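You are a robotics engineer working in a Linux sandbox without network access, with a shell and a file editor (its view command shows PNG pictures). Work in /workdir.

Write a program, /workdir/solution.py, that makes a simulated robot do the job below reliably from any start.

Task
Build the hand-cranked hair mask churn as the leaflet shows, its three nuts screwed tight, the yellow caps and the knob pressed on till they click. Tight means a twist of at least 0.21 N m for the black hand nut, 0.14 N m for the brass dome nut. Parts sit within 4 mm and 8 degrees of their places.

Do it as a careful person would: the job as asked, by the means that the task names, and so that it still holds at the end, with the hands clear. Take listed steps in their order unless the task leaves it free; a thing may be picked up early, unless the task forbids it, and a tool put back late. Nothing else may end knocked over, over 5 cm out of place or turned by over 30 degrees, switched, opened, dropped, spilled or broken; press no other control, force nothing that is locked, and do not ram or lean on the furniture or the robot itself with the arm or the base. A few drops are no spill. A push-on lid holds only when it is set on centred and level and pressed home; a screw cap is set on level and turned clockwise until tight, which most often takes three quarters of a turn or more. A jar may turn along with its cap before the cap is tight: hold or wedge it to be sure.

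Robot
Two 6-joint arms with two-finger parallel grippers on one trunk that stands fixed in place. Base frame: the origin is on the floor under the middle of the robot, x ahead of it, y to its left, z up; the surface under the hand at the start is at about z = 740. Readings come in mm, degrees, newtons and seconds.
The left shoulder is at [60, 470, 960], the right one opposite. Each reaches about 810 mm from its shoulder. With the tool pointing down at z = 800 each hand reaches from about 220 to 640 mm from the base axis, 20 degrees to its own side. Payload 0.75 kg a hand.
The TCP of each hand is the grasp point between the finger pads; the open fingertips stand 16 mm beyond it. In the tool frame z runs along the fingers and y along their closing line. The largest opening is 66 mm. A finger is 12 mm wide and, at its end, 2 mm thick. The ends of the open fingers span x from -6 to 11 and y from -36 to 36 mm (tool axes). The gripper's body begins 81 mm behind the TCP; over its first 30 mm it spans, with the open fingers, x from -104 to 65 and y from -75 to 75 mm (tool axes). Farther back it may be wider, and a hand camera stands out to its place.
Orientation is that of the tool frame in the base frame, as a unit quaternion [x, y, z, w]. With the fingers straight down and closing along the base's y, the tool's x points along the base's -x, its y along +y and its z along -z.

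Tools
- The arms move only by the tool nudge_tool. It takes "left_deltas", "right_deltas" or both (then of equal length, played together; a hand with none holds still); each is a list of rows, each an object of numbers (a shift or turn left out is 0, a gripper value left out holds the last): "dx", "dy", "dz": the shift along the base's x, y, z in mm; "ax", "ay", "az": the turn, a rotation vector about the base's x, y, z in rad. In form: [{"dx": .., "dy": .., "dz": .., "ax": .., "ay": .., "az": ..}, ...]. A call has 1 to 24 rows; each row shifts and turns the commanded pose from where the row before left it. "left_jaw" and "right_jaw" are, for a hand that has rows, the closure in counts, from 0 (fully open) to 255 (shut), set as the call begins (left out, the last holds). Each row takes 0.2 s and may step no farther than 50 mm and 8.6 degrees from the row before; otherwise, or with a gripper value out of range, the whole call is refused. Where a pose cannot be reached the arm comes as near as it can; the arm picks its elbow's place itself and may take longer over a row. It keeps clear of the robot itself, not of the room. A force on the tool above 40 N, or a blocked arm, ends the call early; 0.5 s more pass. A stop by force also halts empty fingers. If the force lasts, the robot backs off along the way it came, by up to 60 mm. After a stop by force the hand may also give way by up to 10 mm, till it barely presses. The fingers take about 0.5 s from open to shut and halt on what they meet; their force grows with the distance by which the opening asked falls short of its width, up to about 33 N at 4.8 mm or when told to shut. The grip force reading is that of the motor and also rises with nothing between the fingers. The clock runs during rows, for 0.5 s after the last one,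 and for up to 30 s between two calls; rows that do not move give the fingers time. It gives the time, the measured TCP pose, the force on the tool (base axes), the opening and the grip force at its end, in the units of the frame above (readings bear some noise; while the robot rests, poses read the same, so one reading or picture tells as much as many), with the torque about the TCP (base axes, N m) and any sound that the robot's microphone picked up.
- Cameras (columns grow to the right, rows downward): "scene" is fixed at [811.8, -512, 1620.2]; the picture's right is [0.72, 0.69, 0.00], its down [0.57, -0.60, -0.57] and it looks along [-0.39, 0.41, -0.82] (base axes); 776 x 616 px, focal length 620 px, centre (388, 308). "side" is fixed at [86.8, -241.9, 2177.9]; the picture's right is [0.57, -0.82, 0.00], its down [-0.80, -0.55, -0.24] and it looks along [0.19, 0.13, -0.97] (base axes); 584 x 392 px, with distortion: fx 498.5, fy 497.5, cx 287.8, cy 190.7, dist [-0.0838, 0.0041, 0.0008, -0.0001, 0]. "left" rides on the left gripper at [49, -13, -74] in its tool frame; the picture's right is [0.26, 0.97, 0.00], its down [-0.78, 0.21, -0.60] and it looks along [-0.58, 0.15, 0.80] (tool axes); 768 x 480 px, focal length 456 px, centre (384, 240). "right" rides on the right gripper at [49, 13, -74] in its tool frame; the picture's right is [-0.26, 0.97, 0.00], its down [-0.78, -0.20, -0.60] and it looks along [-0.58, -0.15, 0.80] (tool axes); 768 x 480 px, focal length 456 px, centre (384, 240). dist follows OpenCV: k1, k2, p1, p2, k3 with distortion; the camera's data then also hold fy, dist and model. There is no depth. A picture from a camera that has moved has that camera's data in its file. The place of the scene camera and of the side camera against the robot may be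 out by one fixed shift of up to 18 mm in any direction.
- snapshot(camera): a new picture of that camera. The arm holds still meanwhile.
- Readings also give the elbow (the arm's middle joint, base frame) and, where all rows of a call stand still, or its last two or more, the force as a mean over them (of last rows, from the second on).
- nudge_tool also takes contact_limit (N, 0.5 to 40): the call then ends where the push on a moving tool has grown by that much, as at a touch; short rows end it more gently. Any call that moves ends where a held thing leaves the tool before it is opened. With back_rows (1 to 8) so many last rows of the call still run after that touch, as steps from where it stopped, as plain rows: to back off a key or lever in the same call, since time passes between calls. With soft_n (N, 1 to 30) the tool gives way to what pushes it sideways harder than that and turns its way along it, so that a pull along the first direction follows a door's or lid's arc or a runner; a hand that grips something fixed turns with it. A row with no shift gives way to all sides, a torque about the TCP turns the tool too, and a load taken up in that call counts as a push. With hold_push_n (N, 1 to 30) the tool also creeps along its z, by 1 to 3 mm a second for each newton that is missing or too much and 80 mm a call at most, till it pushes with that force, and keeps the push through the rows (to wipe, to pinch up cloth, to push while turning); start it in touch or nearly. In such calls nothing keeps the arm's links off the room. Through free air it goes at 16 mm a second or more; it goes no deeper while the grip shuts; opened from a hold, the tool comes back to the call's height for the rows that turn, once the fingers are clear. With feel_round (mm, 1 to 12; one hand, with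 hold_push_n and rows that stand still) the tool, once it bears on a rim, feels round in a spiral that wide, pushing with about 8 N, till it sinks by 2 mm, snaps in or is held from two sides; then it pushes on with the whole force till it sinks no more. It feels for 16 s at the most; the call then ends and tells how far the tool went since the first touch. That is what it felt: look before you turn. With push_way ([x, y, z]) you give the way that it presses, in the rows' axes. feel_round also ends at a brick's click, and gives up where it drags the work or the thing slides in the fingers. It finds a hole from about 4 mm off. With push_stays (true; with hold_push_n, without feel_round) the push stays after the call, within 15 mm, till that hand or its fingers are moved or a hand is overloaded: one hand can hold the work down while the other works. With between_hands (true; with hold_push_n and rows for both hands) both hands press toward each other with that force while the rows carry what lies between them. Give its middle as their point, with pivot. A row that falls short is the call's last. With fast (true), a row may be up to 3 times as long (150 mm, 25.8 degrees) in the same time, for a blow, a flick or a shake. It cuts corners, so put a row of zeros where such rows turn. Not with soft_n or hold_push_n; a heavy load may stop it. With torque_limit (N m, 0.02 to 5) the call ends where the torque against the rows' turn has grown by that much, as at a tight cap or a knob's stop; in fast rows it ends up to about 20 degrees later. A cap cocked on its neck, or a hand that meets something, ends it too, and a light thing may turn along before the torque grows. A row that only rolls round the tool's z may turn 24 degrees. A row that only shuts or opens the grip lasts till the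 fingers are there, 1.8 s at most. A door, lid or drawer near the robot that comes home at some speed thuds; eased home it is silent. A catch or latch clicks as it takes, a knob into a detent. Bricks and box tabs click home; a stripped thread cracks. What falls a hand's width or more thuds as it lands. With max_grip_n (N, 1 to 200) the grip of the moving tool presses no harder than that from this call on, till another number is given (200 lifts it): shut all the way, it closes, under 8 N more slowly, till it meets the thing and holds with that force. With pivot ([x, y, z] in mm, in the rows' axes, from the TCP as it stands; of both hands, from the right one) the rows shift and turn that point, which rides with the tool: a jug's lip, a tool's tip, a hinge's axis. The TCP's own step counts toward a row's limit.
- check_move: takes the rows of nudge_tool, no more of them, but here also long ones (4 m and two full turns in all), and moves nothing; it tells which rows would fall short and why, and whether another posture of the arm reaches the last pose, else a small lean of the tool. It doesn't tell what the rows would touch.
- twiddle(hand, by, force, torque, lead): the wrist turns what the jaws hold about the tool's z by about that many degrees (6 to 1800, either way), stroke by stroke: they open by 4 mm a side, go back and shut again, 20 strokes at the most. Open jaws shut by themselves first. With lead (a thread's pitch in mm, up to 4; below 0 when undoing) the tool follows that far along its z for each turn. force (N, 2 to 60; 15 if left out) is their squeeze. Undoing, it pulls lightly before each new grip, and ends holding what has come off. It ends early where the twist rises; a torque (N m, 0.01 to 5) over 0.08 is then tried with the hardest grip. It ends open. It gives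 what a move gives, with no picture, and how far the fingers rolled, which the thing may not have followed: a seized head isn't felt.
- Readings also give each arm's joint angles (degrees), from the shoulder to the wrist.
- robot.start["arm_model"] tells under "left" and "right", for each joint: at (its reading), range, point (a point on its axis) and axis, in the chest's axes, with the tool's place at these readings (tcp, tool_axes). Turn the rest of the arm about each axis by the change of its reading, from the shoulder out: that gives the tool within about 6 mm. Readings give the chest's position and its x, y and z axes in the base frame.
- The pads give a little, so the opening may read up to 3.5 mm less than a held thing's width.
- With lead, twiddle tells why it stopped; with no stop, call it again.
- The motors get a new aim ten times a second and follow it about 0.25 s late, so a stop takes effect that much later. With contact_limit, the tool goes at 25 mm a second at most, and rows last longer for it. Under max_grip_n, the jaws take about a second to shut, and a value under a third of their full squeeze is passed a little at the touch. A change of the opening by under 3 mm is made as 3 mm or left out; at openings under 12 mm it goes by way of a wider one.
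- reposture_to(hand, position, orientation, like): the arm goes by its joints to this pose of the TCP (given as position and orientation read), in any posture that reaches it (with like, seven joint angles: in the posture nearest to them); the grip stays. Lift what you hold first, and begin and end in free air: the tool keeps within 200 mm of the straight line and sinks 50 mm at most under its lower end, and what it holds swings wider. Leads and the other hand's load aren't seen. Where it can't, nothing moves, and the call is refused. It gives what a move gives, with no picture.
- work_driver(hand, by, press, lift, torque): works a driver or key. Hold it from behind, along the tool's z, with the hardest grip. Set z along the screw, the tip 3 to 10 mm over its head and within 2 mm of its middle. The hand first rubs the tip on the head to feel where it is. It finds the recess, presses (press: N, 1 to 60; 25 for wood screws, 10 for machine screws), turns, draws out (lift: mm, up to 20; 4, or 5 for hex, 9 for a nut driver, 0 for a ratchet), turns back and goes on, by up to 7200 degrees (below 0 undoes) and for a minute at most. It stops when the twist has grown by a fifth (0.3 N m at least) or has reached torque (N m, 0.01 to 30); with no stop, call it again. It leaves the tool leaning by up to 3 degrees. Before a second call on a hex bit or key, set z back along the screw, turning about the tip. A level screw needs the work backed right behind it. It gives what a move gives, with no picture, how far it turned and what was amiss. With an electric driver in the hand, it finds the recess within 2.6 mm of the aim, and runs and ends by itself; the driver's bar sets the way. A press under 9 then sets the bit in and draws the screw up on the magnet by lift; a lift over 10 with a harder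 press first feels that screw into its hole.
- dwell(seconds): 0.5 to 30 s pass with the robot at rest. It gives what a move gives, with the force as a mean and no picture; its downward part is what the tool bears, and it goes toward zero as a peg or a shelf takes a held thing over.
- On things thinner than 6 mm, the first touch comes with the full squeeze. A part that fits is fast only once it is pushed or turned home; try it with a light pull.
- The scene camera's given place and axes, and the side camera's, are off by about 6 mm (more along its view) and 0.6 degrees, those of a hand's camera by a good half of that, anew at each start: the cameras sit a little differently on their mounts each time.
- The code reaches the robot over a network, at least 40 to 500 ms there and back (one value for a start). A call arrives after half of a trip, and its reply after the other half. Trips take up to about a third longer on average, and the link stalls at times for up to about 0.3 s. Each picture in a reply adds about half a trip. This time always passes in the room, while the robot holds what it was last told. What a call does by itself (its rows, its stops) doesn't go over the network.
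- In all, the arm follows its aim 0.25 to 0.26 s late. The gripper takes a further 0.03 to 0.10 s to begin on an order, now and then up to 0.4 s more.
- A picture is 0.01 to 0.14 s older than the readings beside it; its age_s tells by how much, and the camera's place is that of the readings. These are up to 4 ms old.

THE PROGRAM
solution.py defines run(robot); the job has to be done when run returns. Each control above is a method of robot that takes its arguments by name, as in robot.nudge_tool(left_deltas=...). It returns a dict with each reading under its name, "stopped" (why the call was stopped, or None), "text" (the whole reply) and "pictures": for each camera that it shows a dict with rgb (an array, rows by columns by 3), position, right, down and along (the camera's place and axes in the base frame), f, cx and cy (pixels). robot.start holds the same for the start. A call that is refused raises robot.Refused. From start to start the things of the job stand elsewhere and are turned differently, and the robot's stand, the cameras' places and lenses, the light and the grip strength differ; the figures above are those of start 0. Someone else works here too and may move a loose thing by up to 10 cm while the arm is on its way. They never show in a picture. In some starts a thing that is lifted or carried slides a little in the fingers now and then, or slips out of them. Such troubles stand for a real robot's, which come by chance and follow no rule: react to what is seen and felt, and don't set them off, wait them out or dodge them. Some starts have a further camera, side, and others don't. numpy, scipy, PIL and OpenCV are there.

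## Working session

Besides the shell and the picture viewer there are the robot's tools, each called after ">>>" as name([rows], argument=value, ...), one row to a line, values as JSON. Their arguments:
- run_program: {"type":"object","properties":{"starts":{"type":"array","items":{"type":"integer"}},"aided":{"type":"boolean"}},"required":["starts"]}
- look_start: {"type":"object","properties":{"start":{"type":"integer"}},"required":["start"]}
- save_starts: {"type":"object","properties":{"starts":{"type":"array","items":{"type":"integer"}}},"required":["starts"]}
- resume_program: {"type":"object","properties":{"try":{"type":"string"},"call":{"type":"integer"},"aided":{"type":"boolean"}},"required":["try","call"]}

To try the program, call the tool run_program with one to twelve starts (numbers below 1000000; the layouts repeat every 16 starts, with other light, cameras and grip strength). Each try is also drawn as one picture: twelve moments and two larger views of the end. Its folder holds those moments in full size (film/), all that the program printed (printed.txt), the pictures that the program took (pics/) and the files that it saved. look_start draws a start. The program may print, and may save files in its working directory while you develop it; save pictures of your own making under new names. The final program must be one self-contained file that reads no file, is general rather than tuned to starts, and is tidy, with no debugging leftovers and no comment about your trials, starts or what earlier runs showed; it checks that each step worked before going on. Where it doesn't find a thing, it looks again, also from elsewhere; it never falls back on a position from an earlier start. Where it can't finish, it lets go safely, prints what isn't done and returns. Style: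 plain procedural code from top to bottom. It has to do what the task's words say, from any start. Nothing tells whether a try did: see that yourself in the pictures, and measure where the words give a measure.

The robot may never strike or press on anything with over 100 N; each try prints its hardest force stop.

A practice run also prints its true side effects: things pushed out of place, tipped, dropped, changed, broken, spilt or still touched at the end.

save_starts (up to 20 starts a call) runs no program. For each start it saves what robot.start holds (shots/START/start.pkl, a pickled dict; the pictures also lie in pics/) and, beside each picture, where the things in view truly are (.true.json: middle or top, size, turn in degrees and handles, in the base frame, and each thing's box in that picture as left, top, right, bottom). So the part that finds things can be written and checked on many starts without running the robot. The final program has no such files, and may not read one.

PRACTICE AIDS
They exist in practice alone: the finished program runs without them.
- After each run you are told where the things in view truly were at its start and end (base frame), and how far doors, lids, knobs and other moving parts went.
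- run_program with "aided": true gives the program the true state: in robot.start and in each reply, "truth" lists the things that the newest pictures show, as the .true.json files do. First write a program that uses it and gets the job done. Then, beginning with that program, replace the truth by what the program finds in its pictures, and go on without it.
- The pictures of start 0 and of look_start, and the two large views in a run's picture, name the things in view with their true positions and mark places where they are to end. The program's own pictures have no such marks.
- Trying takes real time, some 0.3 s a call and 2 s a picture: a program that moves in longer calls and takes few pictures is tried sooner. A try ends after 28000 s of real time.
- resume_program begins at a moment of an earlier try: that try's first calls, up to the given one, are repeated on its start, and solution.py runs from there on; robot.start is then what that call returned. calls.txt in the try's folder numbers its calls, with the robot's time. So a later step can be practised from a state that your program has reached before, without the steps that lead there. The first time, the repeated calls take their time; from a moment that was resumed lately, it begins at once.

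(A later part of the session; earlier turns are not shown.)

```bash
cd /workdir; export OMP_NUM_THREADS=1; python3 build.py; cd dev; cat t_find.py; (FAULT=5 timeout 560 python3 t_dry.py 7 > /tmp/dry7.txt 2>&1 &) ; cat ../src/s1_geometry.py ../src/s2_shapes.py
```

```text
from lib import *
import time
def whole(r,verbose=True):
    t0=time.time(); V=load_survey(r); things.clear()
    for h in SIDE: measure_cast(h,[v for v in V if v['hand']==h])
    things['mat']=mat=find_mat(V)
    for names in (['base','bridge'],['pot','bar','big gear','sleeve']):
        find_all(V,names); calibrate(V,[p for p in things.values() if lean(p['T'])<.02],(6,5,4,3,2,2,1.5))
    find_all(V,['knob','bush','cap','dome nut','nut','gear']); find_all(V,['crank','paddle','collar'])
    TR=truth(start_of(r)); s=''
    for n,k in KINDS.items():
        F=of_kind(n)
        if n=='mat': continue
        if len(F)<k['count']: s+=f' MISSING {n}'
        for f in F:
            if f['score']<.55 or verbose: s+=f" [{n} {f['score']:.2f} t{lean(f['T'])/DEG:.0f}]"
        for x in TR:
            if NAME[x['name']]==n and F:
                f=min(F,key=lambda f:norm(middle(f)-x['centre'])); d=middle(f)-x['centre']
                if n=='base': off=d
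                ye=wrap(heading(f['T'])/DEG-x['yaw']-180*(n in('base','bridge')),k['period']) if k['period'] and x['tilt']<40 else 0
                if norm(d-off)>4 or abs(lean(f['T'])/DEG-x['tilt'])>5 or abs(ye)>4: s+=f" BAD {n} {(d-off).round(0)} t{lean(f['T'])/DEG:.0f}/{x['tilt']} y{ye:.0f}"
    print(start_of(r),round(time.time()-t0),s,flush=True)
    pickle.dump({k:(p['name'],p['T']) for k,p in things.items()},open(r+'/found.pkl','wb'))
    pickle.dump({h:{k:arms[h][k] for k in('errors','mount','cast')} for h in SIDE},open(r+'/cal.pkl','wb'))
    return V
if __name__=='__main__':
    for i in sys.argv[1:]: V=whole(surveys()[int(i)],len(sys.argv)==2)
    grid([draw(V[j],list(things.values())) for j in (1,8,11,18)],2)
"""Builds the hand-cranked hair mask churn with two arms and their hand cameras.

Lengths are in mm, angles in radians unless a name says degrees. A pose is a 4x4 matrix. A part's frame has its origin in the
middle of its underside and z up; the frame of the base, whose x runs towards the ring, is also that of the whole churn.
"""
import cv2
import numpy as np
from scipy.spatial.transform import Rotation

DEG = np.pi / 180
UP = np.array([0., 0., 1.])
link = None


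class Trouble(Exception):
    """A step did not work out."""


# ---------------------------------------------------------------- geometry

def rot(a, i, j):
    """The turn by one angle or many that takes axis i towards axis j."""
    R = np.zeros(np.shape(a) + (3, 3)) + np.eye(3)
    R[..., i, i] = R[..., j, j] = np.cos(a)
    R[..., j, i], R[..., i, j] = np.sin(a), -np.sin(a)
    return R


def rot_y(a):
    return rot(a, 2, 0)


def rot_z(a):
    return rot(a, 0, 1)


def turn(vector):
    return cv2.Rodrigues(np.array(vector, float))[0]


def turn_vector(R):
    return Rotation.from_matrix(R).as_rotvec()


def pose(R, p):
    T = np.zeros(np.broadcast_shapes(np.shape(R)[:-2], np.shape(p)[:-1]) + (4, 4))
    T[..., :3, :3], T[..., :3, 3], T[..., 3, 3] = R, p, 1
    return T


def at(x, y, z, yaw=0.):
    return pose(rot_z(yaw), [x, y, z])


def inverse(T):
    return np.linalg.inv(T)


def apply(T, points):
    """One pose applied to points, or many poses to the same points."""
    shift = T[..., None, :3, 3] if np.ndim(points) == 2 else T[..., :3, 3]
    return np.asarray(points, float) @ np.swapaxes(T[..., :3, :3], -1, -2) + shift


def shifted(T, shift):
    return pose(T[..., :3, :3], T[..., :3, 3] + shift)


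def twist(x, about):
    """The motion that shifts by x[:3] and turns by x[3:] about a point."""
    R = turn(x[3:])
    return pose(R, about + x[:3] - R @ about)


def untwist(motion, about):
    return np.r_[apply(motion, about) - about, turn_vector(motion[:3, :3])]


def norm(v):
    return np.linalg.norm(v, axis=-1)


def unit(v):
    return v / np.maximum(norm(v), 1e-9)[..., None]


def wrap(a, period=2 * np.pi):
    return (a + period / 2) % period - period / 2


def heading(T):
    return np.arctan2(T[1, 0] - T[0, 1], T[0, 0] + T[1, 1])


def lean(T):
    return np.arccos(np.clip(T[..., 2, 2], -1, 1))
# ---------------------------------------------------------------- shapes

def circle(r, x=0., y=0.):
    a = np.linspace(0, 2 * np.pi, int(np.clip(6 * r, 24, 120)), endpoint=False)
    n = np.c_[np.cos(a), np.sin(a)]
    return dict(p=n * r + [x, y], n=n, centre=np.array([x, y]), r=r)


def polygon(corners, step=1.):
    corners = np.array(corners, float)
    p, n = [], []
    for a, b in zip(corners, np.roll(corners, -1, 0)):
        k = max(1, round(norm(b - a) / step))
        p.append(a + (np.arange(k)[:, None] + .5) / k * (b - a))
        n.append(np.tile(unit(b - a)[::-1] * [1, -1], (k, 1)))
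    return dict(p=np.vstack(p), n=np.vstack(n), corners=corners)


def box(length, width, x=0., y=0., step=1., yaw=0.):
    corners = np.array([[-1, -1], [1, -1], [1, 1], [-1, 1]]) * [length / 2, width / 2]
    return polygon(corners @ rot_z(-yaw)[:2, :2] + [x, y], step)


def lobed(r, depth, lobes):
    a = np.arange(6 * lobes) * np.pi / 3 / lobes
    return polygon(np.c_[np.cos(a), np.sin(a)] * (r + depth * np.cos(lobes * a))[:, None], 3)


def toothed(teeth, flank):
    """The outline of a gear with a tooth on its x axis; flank lists radius and half width from root to tip."""
    tooth = np.vstack([np.array(flank) * [1, -1], flank[::-1]])
    return polygon(np.vstack([tooth @ rot_z(-2 * np.pi * k / teeth)[:2, :2] for k in range(teeth)]), 2)


def arc_ended(r, width):
    a = np.linspace(-1, 1, 5) * np.arcsin(width / 2 / r)
    arc = r * np.c_[np.cos(a), np.sin(a)]
    return polygon(np.vstack([arc, -arc]), 1.5)


def solid(outline, z0, z1, holes=(), top=0., foot=0., steel=False):
    """An upright prism; top and foot round its edges off (None: that edge is not looked for)."""
    s = dict(outline=outline, z0=z0, z1=z1, holes=holes, top=top, foot=foot, steel=steel)
    if any('corners' in o for o in (outline, *holes)):
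        low = outline['p'].min(0) - 3
        size = outline['p'].max(0) + 3 - low
        scale = min(6., 900 / size.max())
        mask = np.zeros((size * scale).astype(int)[::-1] + 1, np.uint8)
        for o in (outline, *holes):
            cv2.fillPoly(mask, [np.int32((o.get('corners', o['p']) - low) * scale * 16)], int(o is outline), shift=4)
        s.update(mask=cv2.erode(mask, np.ones((5, 5))), low=low, scale=scale)
    return s


def pin(r, z0, z1, x=0., chamfer=1.5):
    return [solid(circle(r, x), z0, z1 - chamfer, steel=True),
            solid(circle(r - chamfer, x), z1 - chamfer, z1, foot=None, steel=True)]


def wire_loops(reach, z0, z1, r):
    ends = [((6, z0), (reach - 3, z0)), ((reach, z0 + 3), (reach, z1 - 3)), ((6, z1), (reach - 3, z1))]
    return [dict(rod=[rot_z(k * np.pi / 2) @ [x, 0, z] for x, z in pair], r=r, steel=True) for k in range(4) for pair in ends]


def kind(name, colour, solids, **facts):
    """A kind of part, which looks the same after a turn by period degrees (0: after any).

    It can rest at the tilts in rests, and after a fall at those in falls too, each with a turn about its own axis from spins.
    """
    skin = []
    for s in solids:
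        if 'rod' in s:
            skin.append(np.linspace(*s['rod'], 6) * [1.1, 1.1, 1])
        else:
            rim = s['outline']['p'][::max(1, round(3 / np.median(norm(np.diff(s['outline']['p'], axis=0)))))]
            skin += [np.c_[rim, np.full(len(rim), z)] for z in np.linspace(s['z0'], s['z1'], int((s['z1'] - s['z0']) / 8) + 2)]
    skin = np.vstack(skin)
    middle = (skin.min(0) + skin.max(0)) / 2
    return dict(dict(count=1, period=0, rests=(0,), falls=(), spins=(45,), name=name, colour=colour, solids=solids, skin=skin,
                     middle=middle, height=skin[:, 2].max(), size=norm(skin - middle).max()), **facts)


def moved(part, motion):
    return dict(part, T=motion @ part['T'])


def middle(part):
    return apply(part['T'], part['middle'])


KINDS = {k['name']: k for k in (
    kind('mat', 'mat', [solid(box(800, 320, step=5), -8, 0, top=2.5, foot=None)], period=180),
    kind('base', 'green', [solid(box(250, 130, step=3), 0, 18, top=5.3, foot=6.5),
                           solid(circle(59.4, 25), 18, 22.8, [circle(54.7, 25)]), *pin(4, 18, 120, 105), *pin(4, 18, 120, -105)],
         period=360),
    kind('pot', 'cream', [solid(circle(54), 0, 3.6, top=None, foot=2.4), solid(circle(51), 3.5, 3.7, foot=None),
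                          solid(circle(54), 3.6, 66.6, [circle(51)], top=None, foot=None), solid(circle(54), 66.6, 69, [circle(51)]),
                          solid(circle(53.3), 69, 70, [circle(51.5)], foot=None)]),
    kind('bar', 'blue', [solid(arc_ended(49.5, 24), 0, 11), *pin(3, 11, 40, 20), *pin(3, 11, 40, -20)],
         period=180, falls=(90, 109), spins=(90,)),
    kind('paddle', 'steel', [solid(circle(5.9), 0, 82), solid(box(7.5, 7.5), 82, 94.1), *pin(3.5, 94.1, 103, chamfer=1),
                             *wire_loops(16.35, 6.5, 48.4, 1.9)], count=2, period=90, rests=(0, 90)),
    kind('sleeve', 'black', [solid(circle(10), 0, 82, [circle(4.4)])], count=2, rests=(0, 90)),
    kind('bridge', 'green', [solid(box(240, 50, step=2), 0, 8, [circle(4.4, 105), circle(4.4, -105), circle(9.5, 5), circle(9.5, 45)]),
                             *pin(4, 8, 71, -45)], period=360, falls=(90, 109), spins=(90, 270)),
    kind('nut', 'black', [solid(circle(7.7), 0, 4, [circle(4.3)]), solid(lobed(14.5, .5, 8), 4, 15.9, [circle(4.3)], top=1.7, foot=1.25),
                          solid(circle(13.07), 15.9, 16, [circle(4.3)], foot=None)],
         count=2, period=45, rests=(0, 180), falls=(90,), spins=(22.5,)),
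    kind('collar', 'steel', [solid(circle(12), 0, 8, [circle(4.4)])], falls=(90,)),
    kind('bush', 'brass', [solid(circle(8.9), 0, 6.5, [circle(6.4)]), solid(circle(14), 6.5, 14.5, [circle(6.4)])],
         count=2, rests=(0, 54, 90, 180)),
    kind('gear', 'white', [solid(toothed(10, [(14.8, 2.46), (19.7, 2.7), (23.5, .83)]), 0, 12, [box(8.6, 8.6)])],
         count=2, period=180, teeth=10, falls=(90,), spins=(18,)),
    kind('cap', 'yellow', [solid(circle(9), 0, 11, [circle(3.5)], top=None), solid(circle(9), 8, 14, top=2.2, foot=None)],
         count=2, rests=(0, 90, 180)),
    kind('big gear', 'red', [solid(toothed(15, [(24.85, 2.5), (29.8, 2.65), (33.5, .83)]), 0, 12), solid(circle(12), 12, 34),
                             solid(box(15.5, 15.5), 34, 44, [circle(4.4)])], period=360, teeth=15, falls=(90, 127), spins=(0, 12)),
    kind('crank', 'steel', [solid(circle(15.9), 0, 10, [box(16.6, 16.6)]), solid(box(41, 17.5, 33.5), 0, 9.1, top=1),
                            *pin(4, 9.1, 26, 45)], period=360, falls=(90, 110), spins=(82, 278)),
    kind('knob', 'brown', [solid(circle(11), 0, 28, [circle(5)], top=None), solid(circle(11), 24, 32, top=3, foot=None)],
         rests=(0, 90, 180)),
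    kind('dome nut', 'brass', [solid(circle(11.8), 0, 14, [circle(4.3)], top=None), solid(circle(11.8), 10, 17, top=2.7, foot=None)],
         rests=(0, 90, 180)))}
```

```bash
cd /workdir; cat src/s3_pictures.py src/s4_arms.py
```

```text
# ---------------------------------------------------------------- fitting shapes to pictures

# How far, in pixels, a fit looks for edges in one round after another: from a fair guess, and in a view from close by.
FINE, CLOSE = (4, 3, 2, 1.5, 1.2), (9, 7, 5, 3, 2, 1.5)


def hidden(solids, P, eye):
    """Which of the points P the solids hide from the eye (all in their frame)."""
    D = eye - P
    D[np.abs(D) < 1e-9] = 1e-9
    out = np.zeros(len(P), bool)
    for s in solids:
        if 'rod' in s:
            continue
        ta = (s['z0'] + .15 + .7 * (s['foot'] or 0) - P[:, 2]) / D[:, 2]
        tb = (s['z1'] - .15 - .7 * (s['top'] or 0) - P[:, 2]) / D[:, 2]
        ta, tb = np.maximum(np.minimum(ta, tb), 0), np.minimum(np.maximum(ta, tb), 1)
        i = np.flatnonzero((tb > ta) & ~out)
        if not len(i):
            continue
        A, B = P[i, :2] + ta[i, None] * D[i, :2], P[i, :2] + tb[i, None] * D[i, :2]
        if 'mask' in s:
            Q = A[:, None] + np.linspace(0, 1, 11)[:, None] * (B - A)[:, None]
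            Q = np.clip((Q - s['low']) * s['scale'] + .5, 0, np.array(s['mask'].shape[::-1]) - 1).astype(int)
            out[i] = s['mask'][Q[..., 1], Q[..., 0]].any(1)
        else:
            A, B = A - s['outline']['centre'], B - s['outline']['centre']
            E = B - A
            t = np.clip(-(A * E).sum(1) / ((E * E).sum(1) + 1e-9), 0, 1)
            hit = norm(A + t[:, None] * E) < s['outline']['r'] - .15 - .3 * (s['top'] or 0)
            for hole in s['holes']:
                hit &= np.maximum(norm(A), norm(B)) > hole['r'] + .15
            out[i] = hit
    return out


def line_edge(a, b, outward):
    k = int(np.clip(norm(b - a) / 1.2, 1, 36))
    return np.c_[a + (np.arange(k)[:, None] + .5) / k * (b - a), np.tile(np.r_[unit(b - a), outward, 1], (k, 1))]


def rim_edge(outline, z, up, rounding, eye, side=1):
    """Edge points round the top (up = 1) or the underside (up = -1) of an outline, or of a hole (side = -1)."""
    p, n = outline['p'], outline['n'] * side
    rise = (eye[2] - z) * up
    a = np.arctan2(((p - eye[:2]) * n).sum(1) * np.sign(rise), abs(rise))
    zero = np.zeros(len(p))
    rows = np.c_[p - n * rounding * (1 - np.cos(a))[:, None], z - up * rounding * (1 - np.sin(a)),
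                 -n[:, 1], n[:, 0], zero, n * np.cos(a)[:, None], up * np.sin(a), a > 0]
    return rows[a > 0] if rounding else rows


def edges(solids, eye):
    """The edges seen from the eye, in rows: point, tangent, direction out of the material, is it a contour, solid's number."""
    found = []
    for number, s in enumerate(solids):
        rows = []
        if 'rod' in s:
            a, b = s['rod']
            side = unit(np.cross(b - a, eye - a)) * s['r']
            rows = [line_edge(a + d, b + d, d) for d in (side, -side)]
        else:
            o = s['outline']
            for z, up, rounding in ((s['z1'], 1, s['top']), (s['z0'], -1, s['foot'])):
                if rounding is not None:
                    rows.append(rim_edge(o, z, up, rounding, eye))
                    rows += [rim_edge(hole, z, up, 0, eye, -1) for hole in s['holes']]
            low, high = s['z0'] + (s['foot'] or 0), s['z1'] - (s['top'] or 0)
            if high - low > 2.5 and 'r' in o and norm(eye[:2] - o['centre']) > o['r']:
                d = eye[:2] - o['centre']
                for a in np.arctan2(d[1], d[0]) + np.array([-1, 1]) * np.arccos(o['r'] / norm(d)):
                    n = np.array([np.cos(a), np.sin(a), 0])
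                    p = np.r_[o['centre'], 0] + o['r'] * n
                    rows.append(line_edge(p + low * UP, p + high * UP, n))
            elif high - low > 2.5 and len(o.get('corners', ())) == 4 and not s['top']:
                rows += [line_edge(np.r_[c, low], np.r_[c, high], np.r_[c, 0]) for c in o['corners']]
        rows = np.vstack(rows or [np.zeros((0, 10))])
        found.append(np.c_[rows, np.full(len(rows), number)])
    found = np.vstack(found)
    return found[~hidden(solids, found[:, :3], eye)]


def project(view, points):
    Y = (points - view['T'][:3, 3]) @ view['T'][:3, :3]
    return Y[..., :2] / np.maximum(Y[..., 2:], 1) * view['f'] + view['centre']


def ray(view, pixel):
    d = (np.asarray(pixel) - view['centre']) / view['f']
    return np.concatenate([d, np.ones_like(d[..., :1])], -1) @ view['T'][:3, :3].T


def on_level(view, pixel, z):
    d, eye = ray(view, pixel), view['T'][:3, 3]
    return eye + d * (z - eye[2]) / np.minimum(d[..., 2:], -1e-3)


def in_picture(view, uv):
    height, width = view['free'].shape
    ok = (uv[:, 0] > 4) & (uv[:, 0] < width - 5) & (uv[:, 1] > 4) & (uv[:, 1] < height - 5)
    ok[ok] = view['free'][uv[ok, 1].astype(int), uv[ok, 0].astype(int)]
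    return ok


def outline(view, part, others=()):
    """The edge points of a part that show in a view, with their pixels and outward normals in the picture."""
    eye, T = view['T'][:3, 3], part['T']
    E = edges(part['solids'], apply(inverse(T), eye))
    W = apply(T, E[:, :3])
    uv = project(view, W)
    ok = in_picture(view, uv) & ((W - eye) @ view['T'][:3, 2] > 20)
    sight = unit(W - eye)
    for other in others:
        near = ok & (norm(np.cross(sight, middle(other) - eye)) < other['size'])
        if near.any() and other['T'] is not T:
            back = inverse(other['T'])
            ok[near] = ~hidden(other['solids'], apply(back, W[near]), apply(back, eye))
    E, W, uv = E[ok], W[ok], uv[ok]
    n = unit(project(view, W + .1 * E[:, 3:6] @ T[:3, :3].T) - uv)[:, ::-1] * [1, -1]
    n[((project(view, W + .1 * E[:, 6:9] @ T[:3, :3].T) - uv) * n).sum(1) < 0] *= -1
    return dict(points=W, uv=uv, n=n, contour=E[:, 9] > 0, solid=E[:, 10].astype(int))


def profiles(image, uv, n, span):
    """The colours along each normal, from -span to span pixels."""
    Q = uv[:, None] + np.arange(-span, span + 1.)[:, None] * n[:, None]
    total = 0
    for side in (-1.5, 0, 1.5):
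        R = (Q + side * (n[:, ::-1] * [1, -1])[:, None]).astype(np.float32)
        total = total + cv2.remap(image, R[..., 0], R[..., 1], cv2.INTER_LINEAR, borderMode=cv2.BORDER_REPLICATE)
    return total / 3


def seek(view, line, reach):
    """For each edge point, the offset along its normal to the likeliest edge in the picture, and that edge's strength."""
    span = int(2 * reach) + 3
    colours = profiles(view['image'], line['uv'], line['n'], span)
    step = (colours[:, 2:] - colours[:, :-2]) / (2 * colours.mean(1, keepdims=True) + 16)
    grey = step.mean(2, keepdims=True)
    g = np.sqrt(grey[..., 0] ** 2 + 5 * ((step - grey) ** 2).sum(2))
    offsets = np.arange(2 - span, span - 1)
    middle = g[:, 1:-1]
    peak = (middle >= g[:, 2:]) & (middle > g[:, :-2])
    k = np.argmax(peak * middle ** 2 / (middle ** 2 + .06 ** 2) * np.exp(-.5 * (offsets / reach) ** 2), 1)
    i = np.arange(len(k))
    a, b, c = g[i, k], g[i, k + 1], g[i, k + 2]
    return offsets[k] + np.clip((a - c) / np.minimum(2 * (a - 2 * b + c), -1e-6), -.5, .5), peak[i, k] * b * b / (b * b + .03 ** 2)


def edge_maps(view):
    """How clearly the picture has an edge at each pixel, for eight directions of its normal."""
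    if 'maps' not in view:
        mix = np.float32([[1 / 3, 1 / 3, 1 / 3], [1.6, -1.6, 0], [.9, .9, -1.8]])
        image = cv2.transform(np.log(view['image'] + 8), mix)
        gx, gy = (cv2.Sobel(image, cv2.CV_32F, dx, 1 - dx, scale=1 / 8) for dx in (1, 0))
        xx, xy, yy = (gx * gx).sum(2), (gx * gy).sum(2), (gy * gy).sum(2)
        maps = [np.maximum(np.cos(a) * (xx - yy) + 2 * np.sin(a) * xy, 0) / (xx + yy + .03 ** 2) for a in np.arange(8) * np.pi / 4]
        view['maps'] = np.float16([cv2.GaussianBlur(np.float32(m), (0, 0), 1.2) * view['free'] for m in maps])
    return view['maps']


def sensitivity(view, line, about):
    """How far each edge point moves along its normal for a twist about a point."""
    R, n = view['T'][:3, :3], line['n']
    Y = (line['points'] - view['T'][:3, 3]) @ R
    pull = (np.c_[n, -(n * Y[:, :2]).sum(1) / Y[:, 2]] * view['f'] / Y[:, 2:]) @ R.T
    return np.c_[pull, np.cross(line['points'] - about, pull)]


def fit(views, parts, about, spread, others=(), start=np.eye(4), reaches=FINE):
    """Moves a rigid group of parts onto the edges in the views.

    spread holds the uncertainty of the parts' poses as a twist about a point. Gives the motion, the share of the edge points
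    that lie on an edge, their number, and the information on the twist.
    """
    prior = np.diag(np.asarray(spread, float) ** -2) if np.ndim(spread) == 1 else spread
    motion, share, count, information = start, 0., 0, np.zeros((6, 6))
    for reach in reaches:
        group = [moved(part, motion) for part in parts]
        centre = apply(motion, about)
        rows = []
        for view in views:
            for part in group:
                line = outline(view, part, [*group, *others])
                if len(line['uv']):
                    rows.append(np.c_[sensitivity(view, line, centre), np.transpose(seek(view, line, reach)), line['contour']])
        if not rows:
            return motion, 0., 0, information
        rows = np.vstack(rows)
        A, offset, strength, contour = rows[:, :6], rows[:, 6], rows[:, 7], rows[:, 8]
        so_far, x = untwist(motion, about), np.zeros(6)
        for _ in range(5):
            weight = strength * (1 + contour) / (1 + ((offset - A @ x) / (.5 * reach)) ** 2) ** 2 / (2 * reach ** 2)
            information = A.T @ (A * weight[:, None])
            x = np.linalg.solve(information + prior, A.T @ (weight * offset) - prior @ so_far)
        motion = twist(x, centre) @ motion
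        share = np.average(strength * np.exp(-.5 * (offset - A @ x) ** 2), weights=1 + contour)
        count = len(rows)
    return motion, share, count, information
# ---------------------------------------------------------------- arms

SIDE = {'left': 1, 'right': -1}
SHOULDER = {hand: np.array([60, 470. * side, 960]) for hand, side in SIDE.items()}
UPPER_ARM, FOREARM, HAND = np.array([59.55, 0, 300]), 300., 199.8
DOWN = np.diag([-1., 1, -1])
RUN_UP = np.array([.3, .9, .5, .4, .4, .3]) * DEG
STIFFNESS = np.array([2, 5.3, 3.5, 1.2, 2.1, 1]) * 1000 / DEG
MOUNT = {hand: pose(rot_z(165.1 * DEG * side) @ rot_y(36.6 * DEG) @ rot_z(-90 * DEG), [48.7, -12.8 * side, -74.4])
         for hand, side in SIDE.items()}
FINGER = np.array([[8.42, 0, 15.37], [8.32, 1.5, 15.77], [-1.33, -.15, 15], [-.79, 1.5, 14],
                   [18.12, 6.5, -38.07], [19.32, 25.3, -38.77], [-19.67, 4.9, -35.83], [-13.19, 19, -40.95]])
KNUCKLE = np.array([[x, y, z] for x, z in ((19, -38), (28.5, -49), (31.5, -60), (-24, -45), (-24, -75), (20, -72)) for y in (5, 34)])
arms, things, sounds = {}, {}, []


def chain(hand, q):
    """The tool's pose as the robot reckons it from joint angles q, with a point on each joint's axis and the axes."""
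    waist = rot_z(q[0])
    upper = waist @ rot_y(q[1])
    fore = upper @ rot_y(q[2])
    rolled = fore @ rot_z(q[3])
    tool = rolled @ rot_y(q[4]) @ rot_z(q[5])
    elbow = SHOULDER[hand] + upper @ UPPER_ARM
    wrist = elbow + fore[:, 2] * FOREARM
    return (pose(tool, wrist + tool[:, 2] * HAND), np.array([SHOULDER[hand], SHOULDER[hand], elbow, wrist, wrist, wrist]),
            np.array([UP, waist[:, 1], waist[:, 1], fore[:, 2], rolled[:, 1], tool[:, 2]]))


def solve_chain(hand, T):
    """The joint angles for one pose or many, with the arm stretched out towards those that lie too far."""
    w = T[..., :3, 3] - T[..., :3, 2] * HAND - SHOULDER[hand]
    upper, crook = norm(UPPER_ARM), np.arctan2(UPPER_ARM[0], UPPER_ARM[2])
    bend = np.arccos(np.clip((norm(w) ** 2 - upper ** 2 - FOREARM ** 2) / (2 * upper * FOREARM), -1, 1))
    waist = np.arctan2(w[..., 1], w[..., 0])
    lift = np.arctan2(norm(w[..., :2]), w[..., 2]) - np.arctan2(FOREARM * np.sin(bend), upper + FOREARM * np.cos(bend)) - crook
    M = rot_y(-lift - bend - crook) @ rot_z(-waist) @ T[..., :3, :3]
    return np.stack([waist, lift, bend + crook, np.arctan2(M[..., 1, 2], M[..., 0, 2]), lean(M),
                     np.arctan2(M[..., 2, 1], -M[..., 2, 0])], -1)


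def set_errors(hand, errors):
    """An arm's error figures are six offsets of its joints' readings and a twist of its shoulder."""
    arms[hand].update(errors=errors, offsets=errors[:6], stand=twist(errors[6:], SHOULDER[hand]))


def tool_at(hand, q):
    """The tool's true pose at joint readings q."""
    return arms[hand]['stand'] @ chain(hand, q + arms[hand]['offsets'])[0]


def joints_for(hand, T):
    """The joint readings at which the tool truly is at T."""
    return solve_chain(hand, inverse(arms[hand]['stand']) @ T) - arms[hand]['offsets']


def note(reply):
    """Takes the readings of a reply in."""
    for hand, side in SIDE.items():
        read = chain(hand, np.delete(reply[hand + '_joint angles'], 2) * DEG * [-side, 1, 1, -side, 1, -side])[0]
        q = solve_chain(hand, shifted(read, (reply[hand + '_position'] - read[:3, 3]) / 2))
        arms[hand].update(q=q, T=tool_at(hand, q), width=reply[hand + '_width'], force=np.array(reply[hand + '_contact_force']))
    sounds.extend(line for line in reply['text'].splitlines() if line.startswith('heard'))
    return reply


def row(step):
    return dict(zip(('dx', 'dy', 'dz', 'ax', 'ay', 'az'), map(float, step)))


def send(rows, jaw=None, **options):
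    """Plays the rows of one hand or both and tells whether they were played to their end; notices when a held part is gone."""
    if jaw is not None:
        options.update({hand + '_jaw': int(np.clip(round(255 * (1 - jaw / 66)), 0, 255)) for hand in rows})
    for first in range(0, max(map(len, rows.values())), 24):
        try:
            reply = note(link.nudge_tool(**{hand + '_deltas': rows[hand][first:first + 24] for hand in rows}, **options))
        except link.Refused:
            return False
        for hand in rows:
            arm = arms[hand]
            if arm['held'] and (arm['width'] < 1 or 'left the tool' in (reply['stopped'] or '')):
                key = arm['held']
                arm.update(held=None, slack=np.zeros(6))
                things[key].update(T=held_pose(hand), lost=True)
                raise Trouble(f'the {key} has slipped out of the {hand} hand')
        if reply['stopped'] or 'out of reach' in reply['text']:
            return False
    return True


def held_pose(hand):
    return arms[hand]['T'] @ arms[hand]['grip']


def in_place(hand, rows, **options):
    """Plays rows that leave the aims of all joints but the last as they are."""
    arm = arms[hand]
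    aim = arm['q'] + arm['slack']
    through = send({hand: rows}, **options)
    arm['slack'] = np.r_[(aim - arm['q'])[:5], 0]
    return through


def set_jaw(hand, width, **options):
    in_place(hand, [row([0])], jaw=width, **options)


def friction(hand, q):
    """How far each joint trails its aim; at the shoulder that grows with the reach."""
    wrist = chain(hand, q)[1][3]
    return np.array([.15, .1 + .0016 * norm((wrist - SHOULDER[hand])[:2]), .42, .18, .25, .1]) * DEG


def aim_for(hand, q):
    """The pose that has to be commanded for the joints to sag to the readings q."""
    T, points, axes = chain(hand, q)
    levers = (np.cross(UP, apply(T, [0, 0, -100]) - points) * axes).sum(1)
    return chain(hand, q - levers * np.array([0, .65, .52, 2, 1.3, 0]) * DEG / 300)[0]


def rows_along(hand, path, pace):
    """The rows that lead an arm through a list of joint readings, each joint's aim ahead by what its friction takes."""
    q, slack = arms[hand]['q'], arms[hand]['slack']
    aim, lead, rows = aim_for(hand, q + slack), np.clip(slack / friction(hand, q), -1, 1), []
    for goal in path:
        travel = norm(tool_at(hand, goal)[:3, 3] - tool_at(hand, q)[:3, 3])
        count = int(max(travel / pace, np.abs((goal - q) * [1, 1, 1, 1, 1, .7]).sum() / (7.5 * DEG))) + 1
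        step = (goal - q) / count
        for _ in range(count):
            q, lead = q + step, np.clip(lead + step / (.08 * DEG), -1, 1)
            T = aim_for(hand, q + friction(hand, q) * lead)
            move = np.r_[T[:3, 3] - aim[:3, 3], turn_vector(T[:3, :3] @ aim[:3, :3].T)]
            pieces = int(max(norm(move[:3]) / 48, norm(move[3:]) / (8.4 * DEG))) + 1
            rows += [row(move / pieces)] * pieces
            aim = T
    return rows, friction(hand, q) * lead


def follow(paths, pace=30., rest=0, touching=False, may_stop=False, **options):
    """Leads one arm or both along paths of joint readings, and keeps track of how far their aims lie from where they are."""
    plans = {hand: rows_along(hand, path, pace) for hand, path in paths.items()}
    length = max(len(rows) for rows, _ in plans.values()) + rest
    through = send({hand: rows + [row([0])] * (length - len(rows)) for hand, (rows, _) in plans.items()}, **options)
    for hand, (_, lead) in plans.items():
        arms[hand]['slack'] = through * (lead + touching * (paths[hand][-1] - arms[hand]['q']))
    if not through and not may_stop:
        raise Trouble(f'the {" or ".join(paths)} hand was stopped on its way')
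    return through


def straight(hand, start, end, step=25.):
    """Joint angles along the straight way between two poses."""
    move = untwist(end @ inverse(start), start[:3, 3])
    count = int(max(norm(move[:3]) / step, norm(move[3:]) / (7 * DEG))) + 1
    return [joints_for(hand, twist(move * k / count, start[:3, 3]) @ start) for k in range(1, count + 1)]


def go(hand, T, **options):
    follow({hand: straight(hand, arms[hand]['T'], T)}, **options)


def nudge(hand, way, **options):
    go(hand, shifted(arms[hand]['T'], way), **options)


def roll(hand, to, pace=23, **options):
    """Turns the last joint alone to a reading, by pace degrees a row; tells whether it got there."""
    arm = arms[hand]
    angle = to - arm['q'][5]
    count = int(abs(angle) / (pace * DEG)) + 1
    step = aim_for(hand, arm['q'] + arm['slack'])[:3, 2] * angle / count
    return in_place(hand, [row([0, 0, 0, *step])] * count, **options)


def line_up(hand, T, way, points, within, run_up):
    """Brings the tool to T, with each joint's friction taken up in the sense in which it turns to go on along a way.

    It comes again, making up for the mean of its misses, while some points of the tool lie farther than within from their lines.
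    """
    arm, q = arms[hand], joints_for(hand, T)
    start = q - run_up * RUN_UP * np.sign(joints_for(hand, shifted(T, 10 * way)) - q)
    for count in range(1, 7):
        path = straight(hand, arm['T'], tool_at(hand, start)) + list(np.linspace(start, q, 4 * run_up + 1)) + [q]
        follow({hand: path}, pace=16)
        miss = apply(T, points) - apply(arm['T'], points)
        if norm(np.cross(miss, way)).max() < within and np.abs(miss @ way).max() < 3:
            break
        arm['slack'] = arm['slack'] + (1 - 1 / count) * (q - arm['q'])


def bear(hand, T, force):
    """Aims the tool at T, and beyond by as much as its joints give under a straight downward push with that force."""
    q = joints_for(hand, T)
    read, points, axes = chain(hand, q)
    torques = (np.cross(apply(read, [0, 0, 12]) - points, -force * UP) * axes).sum(1)
    follow({hand: [q + torques / STIFFNESS]}, pace=max(5, force / 3), rest=3, touching=True, may_stop=True)


def finger_corners(corners, width):
    return [(corners + [0, width / 2, 0]) * [1, side, 1] for side in (-1, 1)]


def look(hand):
    return make_view(hand, link.snapshot(camera=hand)['pictures'][hand])


def make_view(hand, picture):
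    arm = arms[hand]
    view = dict(image=cv2.GaussianBlur(np.float32(picture['rgb']), (0, 0), .8), f=picture['f'], hand=hand, q=arm['q'],
                centre=np.array([picture['cx'] - .5, picture['cy'] - .5]), tool=arm['T'], T=arm['T'] @ arm['mount'])
    mask_fingers(view, arm['width'])
    return view


def mask_fingers(view, width):
    """Marks the pixels of a view that the fingers leave free."""
    covered = np.zeros(view['image'].shape[:2], np.uint8)
    for corners in finger_corners(FINGER, width) + finger_corners(KNUCKLE, width):
        cv2.fillConvexPoly(covered, cv2.convexHull(np.int32(project(view, apply(view['tool'], corners)))), 1)
    view['free'] = cv2.dilate(covered, np.ones((9, 9))) == 0


def finger_outline(view):
    """The edge points, in the tool's frame, of the ends of the open fingers."""
    t, rows = np.linspace(.03, .97, 24)[:, None], []
    for corners in finger_corners(FINGER, 66):
        uv = project(view, corners)
        hull = cv2.convexHull(np.float32(uv), returnPoints=False)[:, 0]
        for a, b in zip(hull, np.roll(hull, -1)):
            if min(a, b) < 4:
                points = (corners[a] + t * (corners[b] - corners[a]))[::1 if norm(uv[b] - uv[a]) > 20 else 8]
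                rows.append(np.c_[points, np.tile(unit(uv[b] - uv[a])[::-1] * [1, -1], (len(points), 1))])
    rows = np.vstack(rows)
    rows = rows[in_picture(view, project(view, rows[:, :3])) & (rows[:, 2] > -22)]
    return dict(points=rows[:, :3], uv=project(view, rows[:, :3]), n=rows[:, 3:])


def fit_fingers(view, nominal):
    """Moves a view's camera till the fingers' outline lies where the picture turns bright; gives how well it does, and the pose."""
    spread = np.array([3, 3, 3, .005, .005, .005])
    for reach in (14, 10, 7, 5, 3, 2, 1.5, 1.5):
        line, span = finger_outline(view), int(2 * reach) + 2
        grey = profiles(view['image'], line['uv'], line['n'], span).mean(2)
        rise = np.maximum(grey[:, 2:] - grey[:, :-2], 0) ** 3 / (grey[:, :-2] + 8) + 1e-9
        offset = rise @ np.arange(1 - span, span) / rise.sum(1)
        eye = view['T'][:3, 3]
        A, so_far, x = -sensitivity(view, line, eye), untwist(view['T'] @ inverse(nominal), nominal[:3, 3]), np.zeros(6)
        for _ in range(5):
            weight = 1 / (1 + ((offset - A @ x) / (.5 * reach)) ** 2)
            x = np.linalg.solve(A.T @ (A * weight[:, None]) + np.diag(spread ** -2), A.T @ (weight * offset) - so_far / spread ** 2)
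        view['T'] = twist(x, eye) @ view['T']
    return np.mean(weight * np.log((grey[:, -1] + 8) / (grey[:, 0] + 8))), view['T']


def measure_mount(hand, views):
    """Finds where the camera sits on the hand from the open fingers, which are dark in all views."""
    image = np.max([view['image'] for view in views], 0)
    view = dict(views[0], image=image, free=np.ones(image.shape[:2], bool))
    fits = [fit_fingers(dict(view, T=shifted(MOUNT[hand], 4.5 * np.array(cell) - 9)), MOUNT[hand]) for cell in np.ndindex(5, 5, 5)]
    arms[hand]['mount'] = max(fits, key=lambda guess: guess[0])[1]


def start_arms():
    for hand in SIDE:
        arms[hand] = dict(mount=MOUNT[hand], slack=np.zeros(6), cast=np.zeros(2), held=None)
        set_errors(hand, np.zeros(12))
    note(link.start)
```

```bash
cd /workdir; cat src/s5_survey.py src/s6_finding.py
```

```text
# ---------------------------------------------------------------- calibrating the arms

TABLE, MAT = 740., 748.
FLAT = np.array([30, 30, .05, .0005, .0005, .1])
ERROR_SPREAD = np.r_[np.array([.7, .5, .5, 2.2, 1.5, 2.5]) * DEG, 4, 2.5, 1.7, .005, .006, .003]
VIEW_SPREAD = np.array([.4, .4, .4, .001, .001, .001])


def aim_view(view, residue=np.zeros(6)):
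    """Sets a view's pose from its joint readings and the arm's present error figures."""
    view['tool'] = tool_at(view['hand'], view['q'])
    T = view['tool'] @ arms[view['hand']]['mount']
    view['T'] = twist(residue, T[:3, 3]) @ T


def calibrate(views, parts, reaches):
    """Adjusts the arms' error figures and the places of flat-standing parts till the outlines lie on the edges in all views."""
    first_view = 24 + 6 * len(parts)
    spread = np.concatenate([ERROR_SPREAD] * 2 + [FLAT] * len(parts) + [VIEW_SPREAD] * len(views))
    x = np.r_[arms['left']['errors'], arms['right']['errors'], np.zeros(len(spread) - 24)]
    for reach in reaches:
        H, g = np.diag(spread ** -2), -x / spread ** 2
        for j, view in enumerate(views):
            hand, eye = view['hand'], view['T'][:3, 3]
            _, points, axes = chain(hand, view['q'] + arms[hand]['offsets'])
            points, axes = np.vstack([points, [SHOULDER[hand]] * 3]), np.vstack([axes, np.eye(3)])
            carry = np.insert(np.c_[np.cross(axes, eye - points), axes], [6] * 3, np.eye(3, 6), 0).T
            for i, part in enumerate(parts):
                line = outline(view, part, parts)
                if len(line['uv']) > 10:
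                    offset, strength = seek(view, line, reach)
                    by_camera = -sensitivity(view, line, eye)
                    A = np.c_[by_camera @ carry, sensitivity(view, line, part['T'][:3, 3]), by_camera]
                    weight = strength * (1 + line['contour']) / (1 + (offset / reach) ** 2) ** 2 / (2 * reach ** 2)
                    k = np.r_[np.arange(12) + 12 * (hand == 'right'), np.arange(6) + 24 + 6 * i, np.arange(6) + first_view + 6 * j]
                    H[np.ix_(k, k)] += A.T @ (A * weight[:, None])
                    g[k] += A.T @ (weight * offset)
        step = np.linalg.solve(H, g)
        x += step
        set_errors('left', x[:12].copy())
        set_errors('right', x[12:24].copy())
        for part, change in zip(parts, step[24:].reshape(-1, 6)):
            part['T'] = twist(change, part['T'][:3, 3]) @ part['T']
        for view, residue in zip(views, x[first_view:].reshape(-1, 6)):
            aim_view(view, residue)
            view['residue'] = residue
# ---------------------------------------------------------------- finding the parts

# A colour is log(red / green), log(green / blue) and log(brightness / the picture's median), each with its spread.
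COLOURS = dict(mat=((0, .23, 0), (.06, .07, .6)), green=((-.29, .33, -.3), (.1, .09, .6)), blue=((-.3, -.27, -.3), (.16, .17, .7)),
               red=((1.15, .26, -.7), (.35, .2, .8)), yellow=((.31, 1.4, -.2), (.1, .3, .6)), brass=((.35, 1.2, -.5), (.12, .35, .7)),
               brown=((.55, .6, -.6), (.13, .17, .6)), black=((.05, .15, -1.1), (.09, .15, .35)),
               white=((.09, .17, .4), (.04, .05, .3)), cream=((.11, .23, 0), (.04, .08, .6)), steel=((.07, .22, 0), (.1, .12, .8)))
CAPS = ('cap', 'knob', 'dome nut')
CELL = 4.
GRID = np.stack(np.meshgrid(np.arange(200, 760, CELL), np.arange(-700, 640, CELL), indexing='ij'), -1)


def coloured(view, colour):
    """How well each pixel has a colour; steel has to show edges that cross as well."""
    if colour not in view:
        logs = np.log(view['image'] + 6)
        grey = logs.mean(2)
        tint = np.dstack([logs[..., :2] - logs[..., 1:] - arms[view['hand']]['cast'], grey - np.median(grey[view['free']])])
        mean, spread = np.float32(COLOURS[colour])
        likeness = np.exp(-.5 * (((tint - mean) / spread) ** 2).sum(2))
        if colour == 'steel':
            corners = cv2.cornerMinEigenVal(cv2.GaussianBlur(grey, (0, 0), 1), 13)
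            likeness = np.minimum(2.5 * cv2.GaussianBlur(likeness, (0, 0), 3), 1) * corners / (corners + 6e-4)
        view[colour] = np.float16(likeness)
    return np.float32(view[colour])


def measure_cast(hand, views):
    """Finds a camera's colour cast from the mat."""
    logs = np.log(np.vstack([view['image'][view['free']][::50] for view in views]) + 6)
    tints, cast = logs[:, :2] - logs[:, 1:] - COLOURS['mat'][0][:2], np.zeros(2)
    for width in (.1, .07, .05, .04):
        cast = np.median(tints[norm(tints - cast) < width], 0)
    arms[hand]['cast'] = np.float32(cast)


def floor(points):
    """The height of the mat or the table under some points."""
    if 'mat' not in things:
        return np.full(np.shape(points)[:-1], MAT)
    mat = things['mat']
    inside = np.abs((points[..., :2] - mat['T'][:2, 3]) @ mat['T'][:2, :2]) < mat['skin'][:, :2].max(0) - .7
    return np.where(inside.all(-1), MAT, TABLE)


def on_table(points):
    """Which points lie on the part of the table that is round the mat and in front of the leaflet."""
    x, y = np.moveaxis(points[..., :2] - things['mat']['T'][:2, 3], -1, 0)
    return (x > -210) & (x < np.where(np.abs(y) < 290, 180, 230)) & (y > -600) & (y < 520)


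def on_ribs(points):
    """Which points lie over the two ribs of the mat that carry the bridge."""
    if 'mat' not in things:
        return False
    u, v, _ = apply(inverse(things['mat']['T']), points).T
    return (np.abs(np.abs(u) - 90) < 4) & (np.abs(v - 103) < 29)


def settled(part, R, xy):
    """A part with its middle over xy, turned by R and lowered onto what lies beneath."""
    T = pose(R, np.r_[xy[:2], 0] - R @ part['middle'])
    skin = apply(T, part['skin'])
    ground = TABLE if part['name'] == 'mat' else floor(skin) + 8 * (part['name'] == 'bridge') * on_ribs(skin)
    return dict(part, T=shifted(T, UP * (ground - skin[:, 2]).max()))


def attitudes(part):
    """The ways in which a part can rest on level ground."""
    found = []
    for tilt in part['rests'] + part['falls'] * part.get('fallen', False):
        period = 360 if tilt % 180 else 360 / part['teeth'] if 'teeth' in part else part['period']
        count = int(period * DEG * min(part['size'], 150) / 5) + 1
        found += [rot_z(k * period * DEG / count) @ rot_y(tilt * DEG) @ rot_z(spin * DEG)
                  for k in range(count) for spin in (part['spins'] if tilt % 180 else (0,))]
    return found


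def slopes(part, xy):
    """The tilts that the mat's edge may give a part near xy."""
    found = [np.eye(3)]
    if 'mat' in things and part['size'] < 60:
        mat = things['mat']
        local = (xy - mat['T'][:2, 3]) @ mat['T'][:2, :2]
        beyond = np.abs(local) - mat['skin'][:, :2].max(0)
        axis = np.argmax(beyond)
        if abs(beyond[axis]) < part['size']:
            along = np.cross(UP, mat['T'][:3, axis] * np.sign(local[axis]))
            found += [turn(along * share * min(8 / part['size'], .6)) for share in (.6, 1.1)]
    return found


def uncovered(view, parts):
    """The pixels of a view that neither the fingers nor some parts cover."""
    free = np.uint8(view['free'])
    for part in parts:
        for s in part['solids']:
            if 'outline' in s and part['name'] != 'mat':
                rim = s['outline'].get('corners', s['outline']['p'][::3])
                points = apply(part['T'], np.vstack([np.c_[rim, np.full(len(rim), z)] for z in (s['z0'], s['z1'])]))
                if ((points - view['T'][:3, 3]) @ view['T'][:3, 2]).min() > 10:
                    hull = cv2.convexHull(np.int32(project(view, points)))
                    cv2.polylines(cv2.fillConvexPoly(free, hull, 0), [hull], True, 0, 11)
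    return free


def top_view(views, colour, height, others):
    """How well the views agree on a colour at each cell of the grid, at a height above the floor."""
    points = np.dstack([GRID, floor(GRID) + height])
    total, weights = 0, .05
    for view in views:
        uv = np.float32(project(view, points))
        weight = (300 / norm(points - view['T'][:3, 3])) ** 4 * cv2.remap(uncovered(view, others), uv, None, cv2.INTER_NEAREST)
        total = total + weight * cv2.remap(cv2.blur(coloured(view, colour), (5, 5)), uv, None, cv2.INTER_LINEAR)
        weights = weights + weight
    return np.float32(total / weights)


def stencil(part, R):
    """A filter that answers where a part's footprint stands out from its surroundings."""
    corners = (part['skin'] - part['middle']) @ R.T
    half = int(norm(corners[:, :2]).max() / CELL) + 4
    inside = np.zeros((2 * half + 1,) * 2, np.float32)
    cv2.fillConvexPoly(inside, cv2.convexHull(np.int32(np.round(corners[:, 1::-1] / CELL + half))), 1)
    around = cv2.dilate(inside, np.ones((7, 7))) - inside
    return inside / inside.sum() - .7 * around / around.sum()


def candidates(views, part, others, count, allowed):
    """The likeliest places of a kind of part, each with the attitudes that suit it."""
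    height = {'mat': 0, 'base': 16, 'bridge': 16, 'big gear': 12, 'bar': 11, 'paddle': 20, 'crank': 8, 'pot': 10}.get(part['name'], part['height'] * .6)
    evidence = top_view(views, part['colour'], height, others)
    ways = attitudes(part)
    scores = np.array([cv2.filter2D(evidence, -1, stencil(part, R), borderType=cv2.BORDER_CONSTANT) for R in ways])
    best = scores.max(0) * allowed
    found = []
    while len(found) < count and best.max() > max(.02, .2 * scores.max()):
        i, j = np.unravel_index(best.argmax(), best.shape)
        near = scores[:, max(i - 2, 0):i + 3, max(j - 2, 0):j + 3].max((1, 2))
        margin = .97 if part['size'] > 100 else .6
        found.append((GRID[i, j], [R for R, score in zip(ways, near) if score >= margin * best[i, j]]))
        best[norm(GRID - GRID[i, j]) < max(20, .7 * part['size'])] = 0
    return found


def glide(views, part, others, reach):
    """Shifts a part over the table, by up to reach, to where its outline lies best on edges; gives it with that score."""
    steps = np.arange(-reach, reach + .1, 1.5)
    shifts = np.stack(np.meshgrid(steps, steps, [0.]), -1).reshape(-1, 3)
    total, count = 0, 20
    for view in views:
        line = outline(view, part, others)
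        pick = slice(None, None, len(line['uv']) // 120 + 1)
        k = np.round(np.arctan2(line['n'][pick, 1], line['n'][pick, 0]) * 8 / np.pi).astype(int) % 8
        uv = line['uv'][pick, None] + project(view, middle(part) + shifts) - project(view, middle(part))
        uv = np.clip(uv + .5, 0, np.array(view['free'].shape[::-1]) - 1).astype(int)
        total, count = total + edge_maps(view)[k[:, None], uv[..., 1], uv[..., 0]].sum(0, float), count + len(k)
    return total.max() / count, dict(part, T=shifted(part['T'], shifts[total.argmax()]))


def best_views(views, point, count):
    def rank(view):
        return norm(point - view['T'][:3, 3]) / (.01 + in_picture(view, project(view, point + 15 * np.r_[np.eye(3), -np.eye(3)])).mean() ** 3)
    return [view for view in sorted(views, key=rank)[:count] if in_picture(view, project(view, point[None]))[0]]


def colour_share(views, part, others):
    """How much of a part's outline has the part's colour on its inside."""
    values = [0.]
    for view in views:
        line = outline(view, part, others)
        pick = line['contour'] & ~np.array([s['steel'] for s in part['solids']])[line['solid']]
        uv = (line['uv'] - 2.5 * line['n'] + .5)[pick].astype(int)
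        values += list(coloured(view, part['colour'])[uv[:, 1], uv[:, 0]])
    return np.mean(values)


def refined(views, part, others, spread, reaches=FINE):
    motion, share, count, _ = fit(views, [part], middle(part), spread, others, reaches=reaches)
    return dict(moved(part, motion), share=share * (count > 15))


def best_tooth(views, part, others):
    """A gear turned by whole teeth so that its square fits the views best."""
    turns = np.arange(0, part['period'], 360 / part['teeth']) * DEG
    fits = [refined(views, dict(part, T=part['T'] @ at(0, 0, 0, a)), others, [1, 1, .3, .01, .01, .03], (1.2,)) for a in turns]
    return max(fits, key=lambda guess: guess['share'])


def hollowness(view, part, others):
    """How clearly a view shows the dark mouth of a hole in the underside of a part; below 0 where it shows a plain face."""
    wall, eye = part['solids'][0], view['T'][:3, 3]
    facing = unit(part['T'][:3, 3] - eye) @ part['T'][:3, 2]
    if facing < .3:
        return 0
    ring, inner = np.c_[circle(1)['p'], np.zeros(24)], wall['holes'][0]['r']
    T = refined([view], part, others, [1.5, 1.5, 1, .01, .01, .01], (3, 2, 1.5))['T']
    points = apply(T, np.vstack([ring * inner * .45, ring * (inner + wall['outline']['r']) / 2]))
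    uv = project(view, points)
    if not in_picture(view, uv).all() or any(hidden(o['solids'], *(apply(inverse(o['T']), p) for p in (points, eye))).any() for o in others):
        return 0
    grey = np.log(view['image'][uv[:, 1].astype(int), uv[:, 0].astype(int)].mean(1) + 6)
    return facing * np.clip(np.median(grey[24:]) - np.median(grey[:24]) - .14, -.14, .4)


def turned_over(part):
    return dict(part, T=part['T'] @ twist(np.array([0, 0, 0, np.pi, 0, 0]), part['middle']))


def wrong_way_round(views, part, others):
    """How much the views speak for a cap-like part having its hole at the other end."""
    if part['name'] not in CAPS:
        return 0
    return sum(hollowness(view, turned_over(part), others) - hollowness(view, part, others) for view in views)


def identify(views, part, xy, ways, others):
    """The pose near xy in which a kind of part fits the views best."""
    many = best_views(views, np.r_[xy, MAT + 10], 8)
    views, fallen = many[:6 if part['size'] > 100 else 4], part.get('fallen', False)
    if len(views) < 2:
        return dict(part, score=0)
    tilts = slopes(part, xy)
    reach = 36 if part['name'] == 'pot' else 15 if fallen or part['name'] in ('base', 'bridge', 'paddle') else 9
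    guesses = sorted((glide(views[:3], settled(part, tilt @ R, xy), others, reach) for R in ways for tilt in tilts),
                     key=lambda guess: -guess[0])
    give = .12 if len(tilts) > 1 or fallen else .01
    spread = [4, 4, .3 + 10 * give, give, give, .1]
    fits = [refined(views, settled(guess, guess['T'][:3, :3], middle(guess)), others, spread, (7, 5)[:2 * fallen] + FINE)
            for _, guess in guesses[:4 + 8 * fallen]]
    best = max(fits, key=lambda guess: guess['share'])
    if 'teeth' in part:
        best = best_tooth(views, best, others)
    score = best['share'] * min(1, colour_share(views, best, others) / .3)
    reversal = wrong_way_round(many, best, others) if score > .4 else 0
    if reversal > 0:
        best = refined(views, turned_over(best), others, spread)
    return dict(best, score=score, unsure=part['name'] in CAPS and abs(reversal) < .3)


def find(views, part, others, count=1, within=True):
    """Up to count parts of a kind that the views show apart from the others, the best first."""
    allowed = within & on_table(GRID)
    for other in others:
        if other['name'] != 'mat':
            corners = cv2.convexHull(np.int32((apply(other['T'], other['skin'])[:, 1::-1] - GRID[0, 0, ::-1]) / CELL + .5))
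            allowed = allowed & (cv2.fillConvexPoly(np.zeros(allowed.shape, np.uint8), corners, 1) == 0)
    tries = count + (4 if part['colour'] == 'steel' else 2 if part['size'] < 100 else 1)
    fits = [identify(views, part, xy, ways, others) for xy, ways in candidates(views, part, others, tries, allowed)]
    found = []
    for guess in sorted(fits, key=lambda guess: -guess['score']):
        if guess['score'] > .1 and all(norm(middle(guess) - middle(other)) > 18 for other in found):
            found.append(guess)
    return found


def find_mat(views):
    """Finds the mat, and with it a first calibration of both arms."""
    places = candidates(views, KINDS['mat'], [], 1, True)
    if not places:
        raise Trouble('the mat is nowhere to be seen')
    xy, ways = places[0]
    mat = settled(KINDS['mat'], ways[len(ways) // 2], xy)
    masks = [cv2.morphologyEx(cv2.blur(coloured(view, 'mat'), (3, 3)), cv2.MORPH_CLOSE, np.ones((41, 41))) for view in views]
    calibrate([dict(view, image=cv2.merge([100 + 100 * mask] * 3)) for view, mask in zip(views, masks)], [mat],
              (50, 40, 30, 25, 20, 16, 12, 9, 7, 5))
    for view in views:
        aim_view(view)
    calibrate(views, [mat], (5, 4, 3))
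    return mat


def find_all(views, names):
    """Enters the parts of some kinds in things, the clearest first."""
    for least in (.55, .4):
        wanted = [KINDS[name] for name in names if len(of_kind(name)) < KINDS[name]['count']]
        fits = [guess for part in wanted for guess in find(views, part, list(things.values()), part['count'] - len(of_kind(part['name'])))]
        for guess in sorted(fits, key=lambda guess: -guess['score']):
            count = len(of_kind(guess['name']))
            if guess['score'] > least and count < guess['count'] and all(norm(middle(guess) - middle(p)) > 18 or p['size'] > 100 for p in things.values()):
                things[guess['name'] + ' 2' * count] = guess


def of_kind(name):
    return [part for part in things.values() if part['name'] == name]
```

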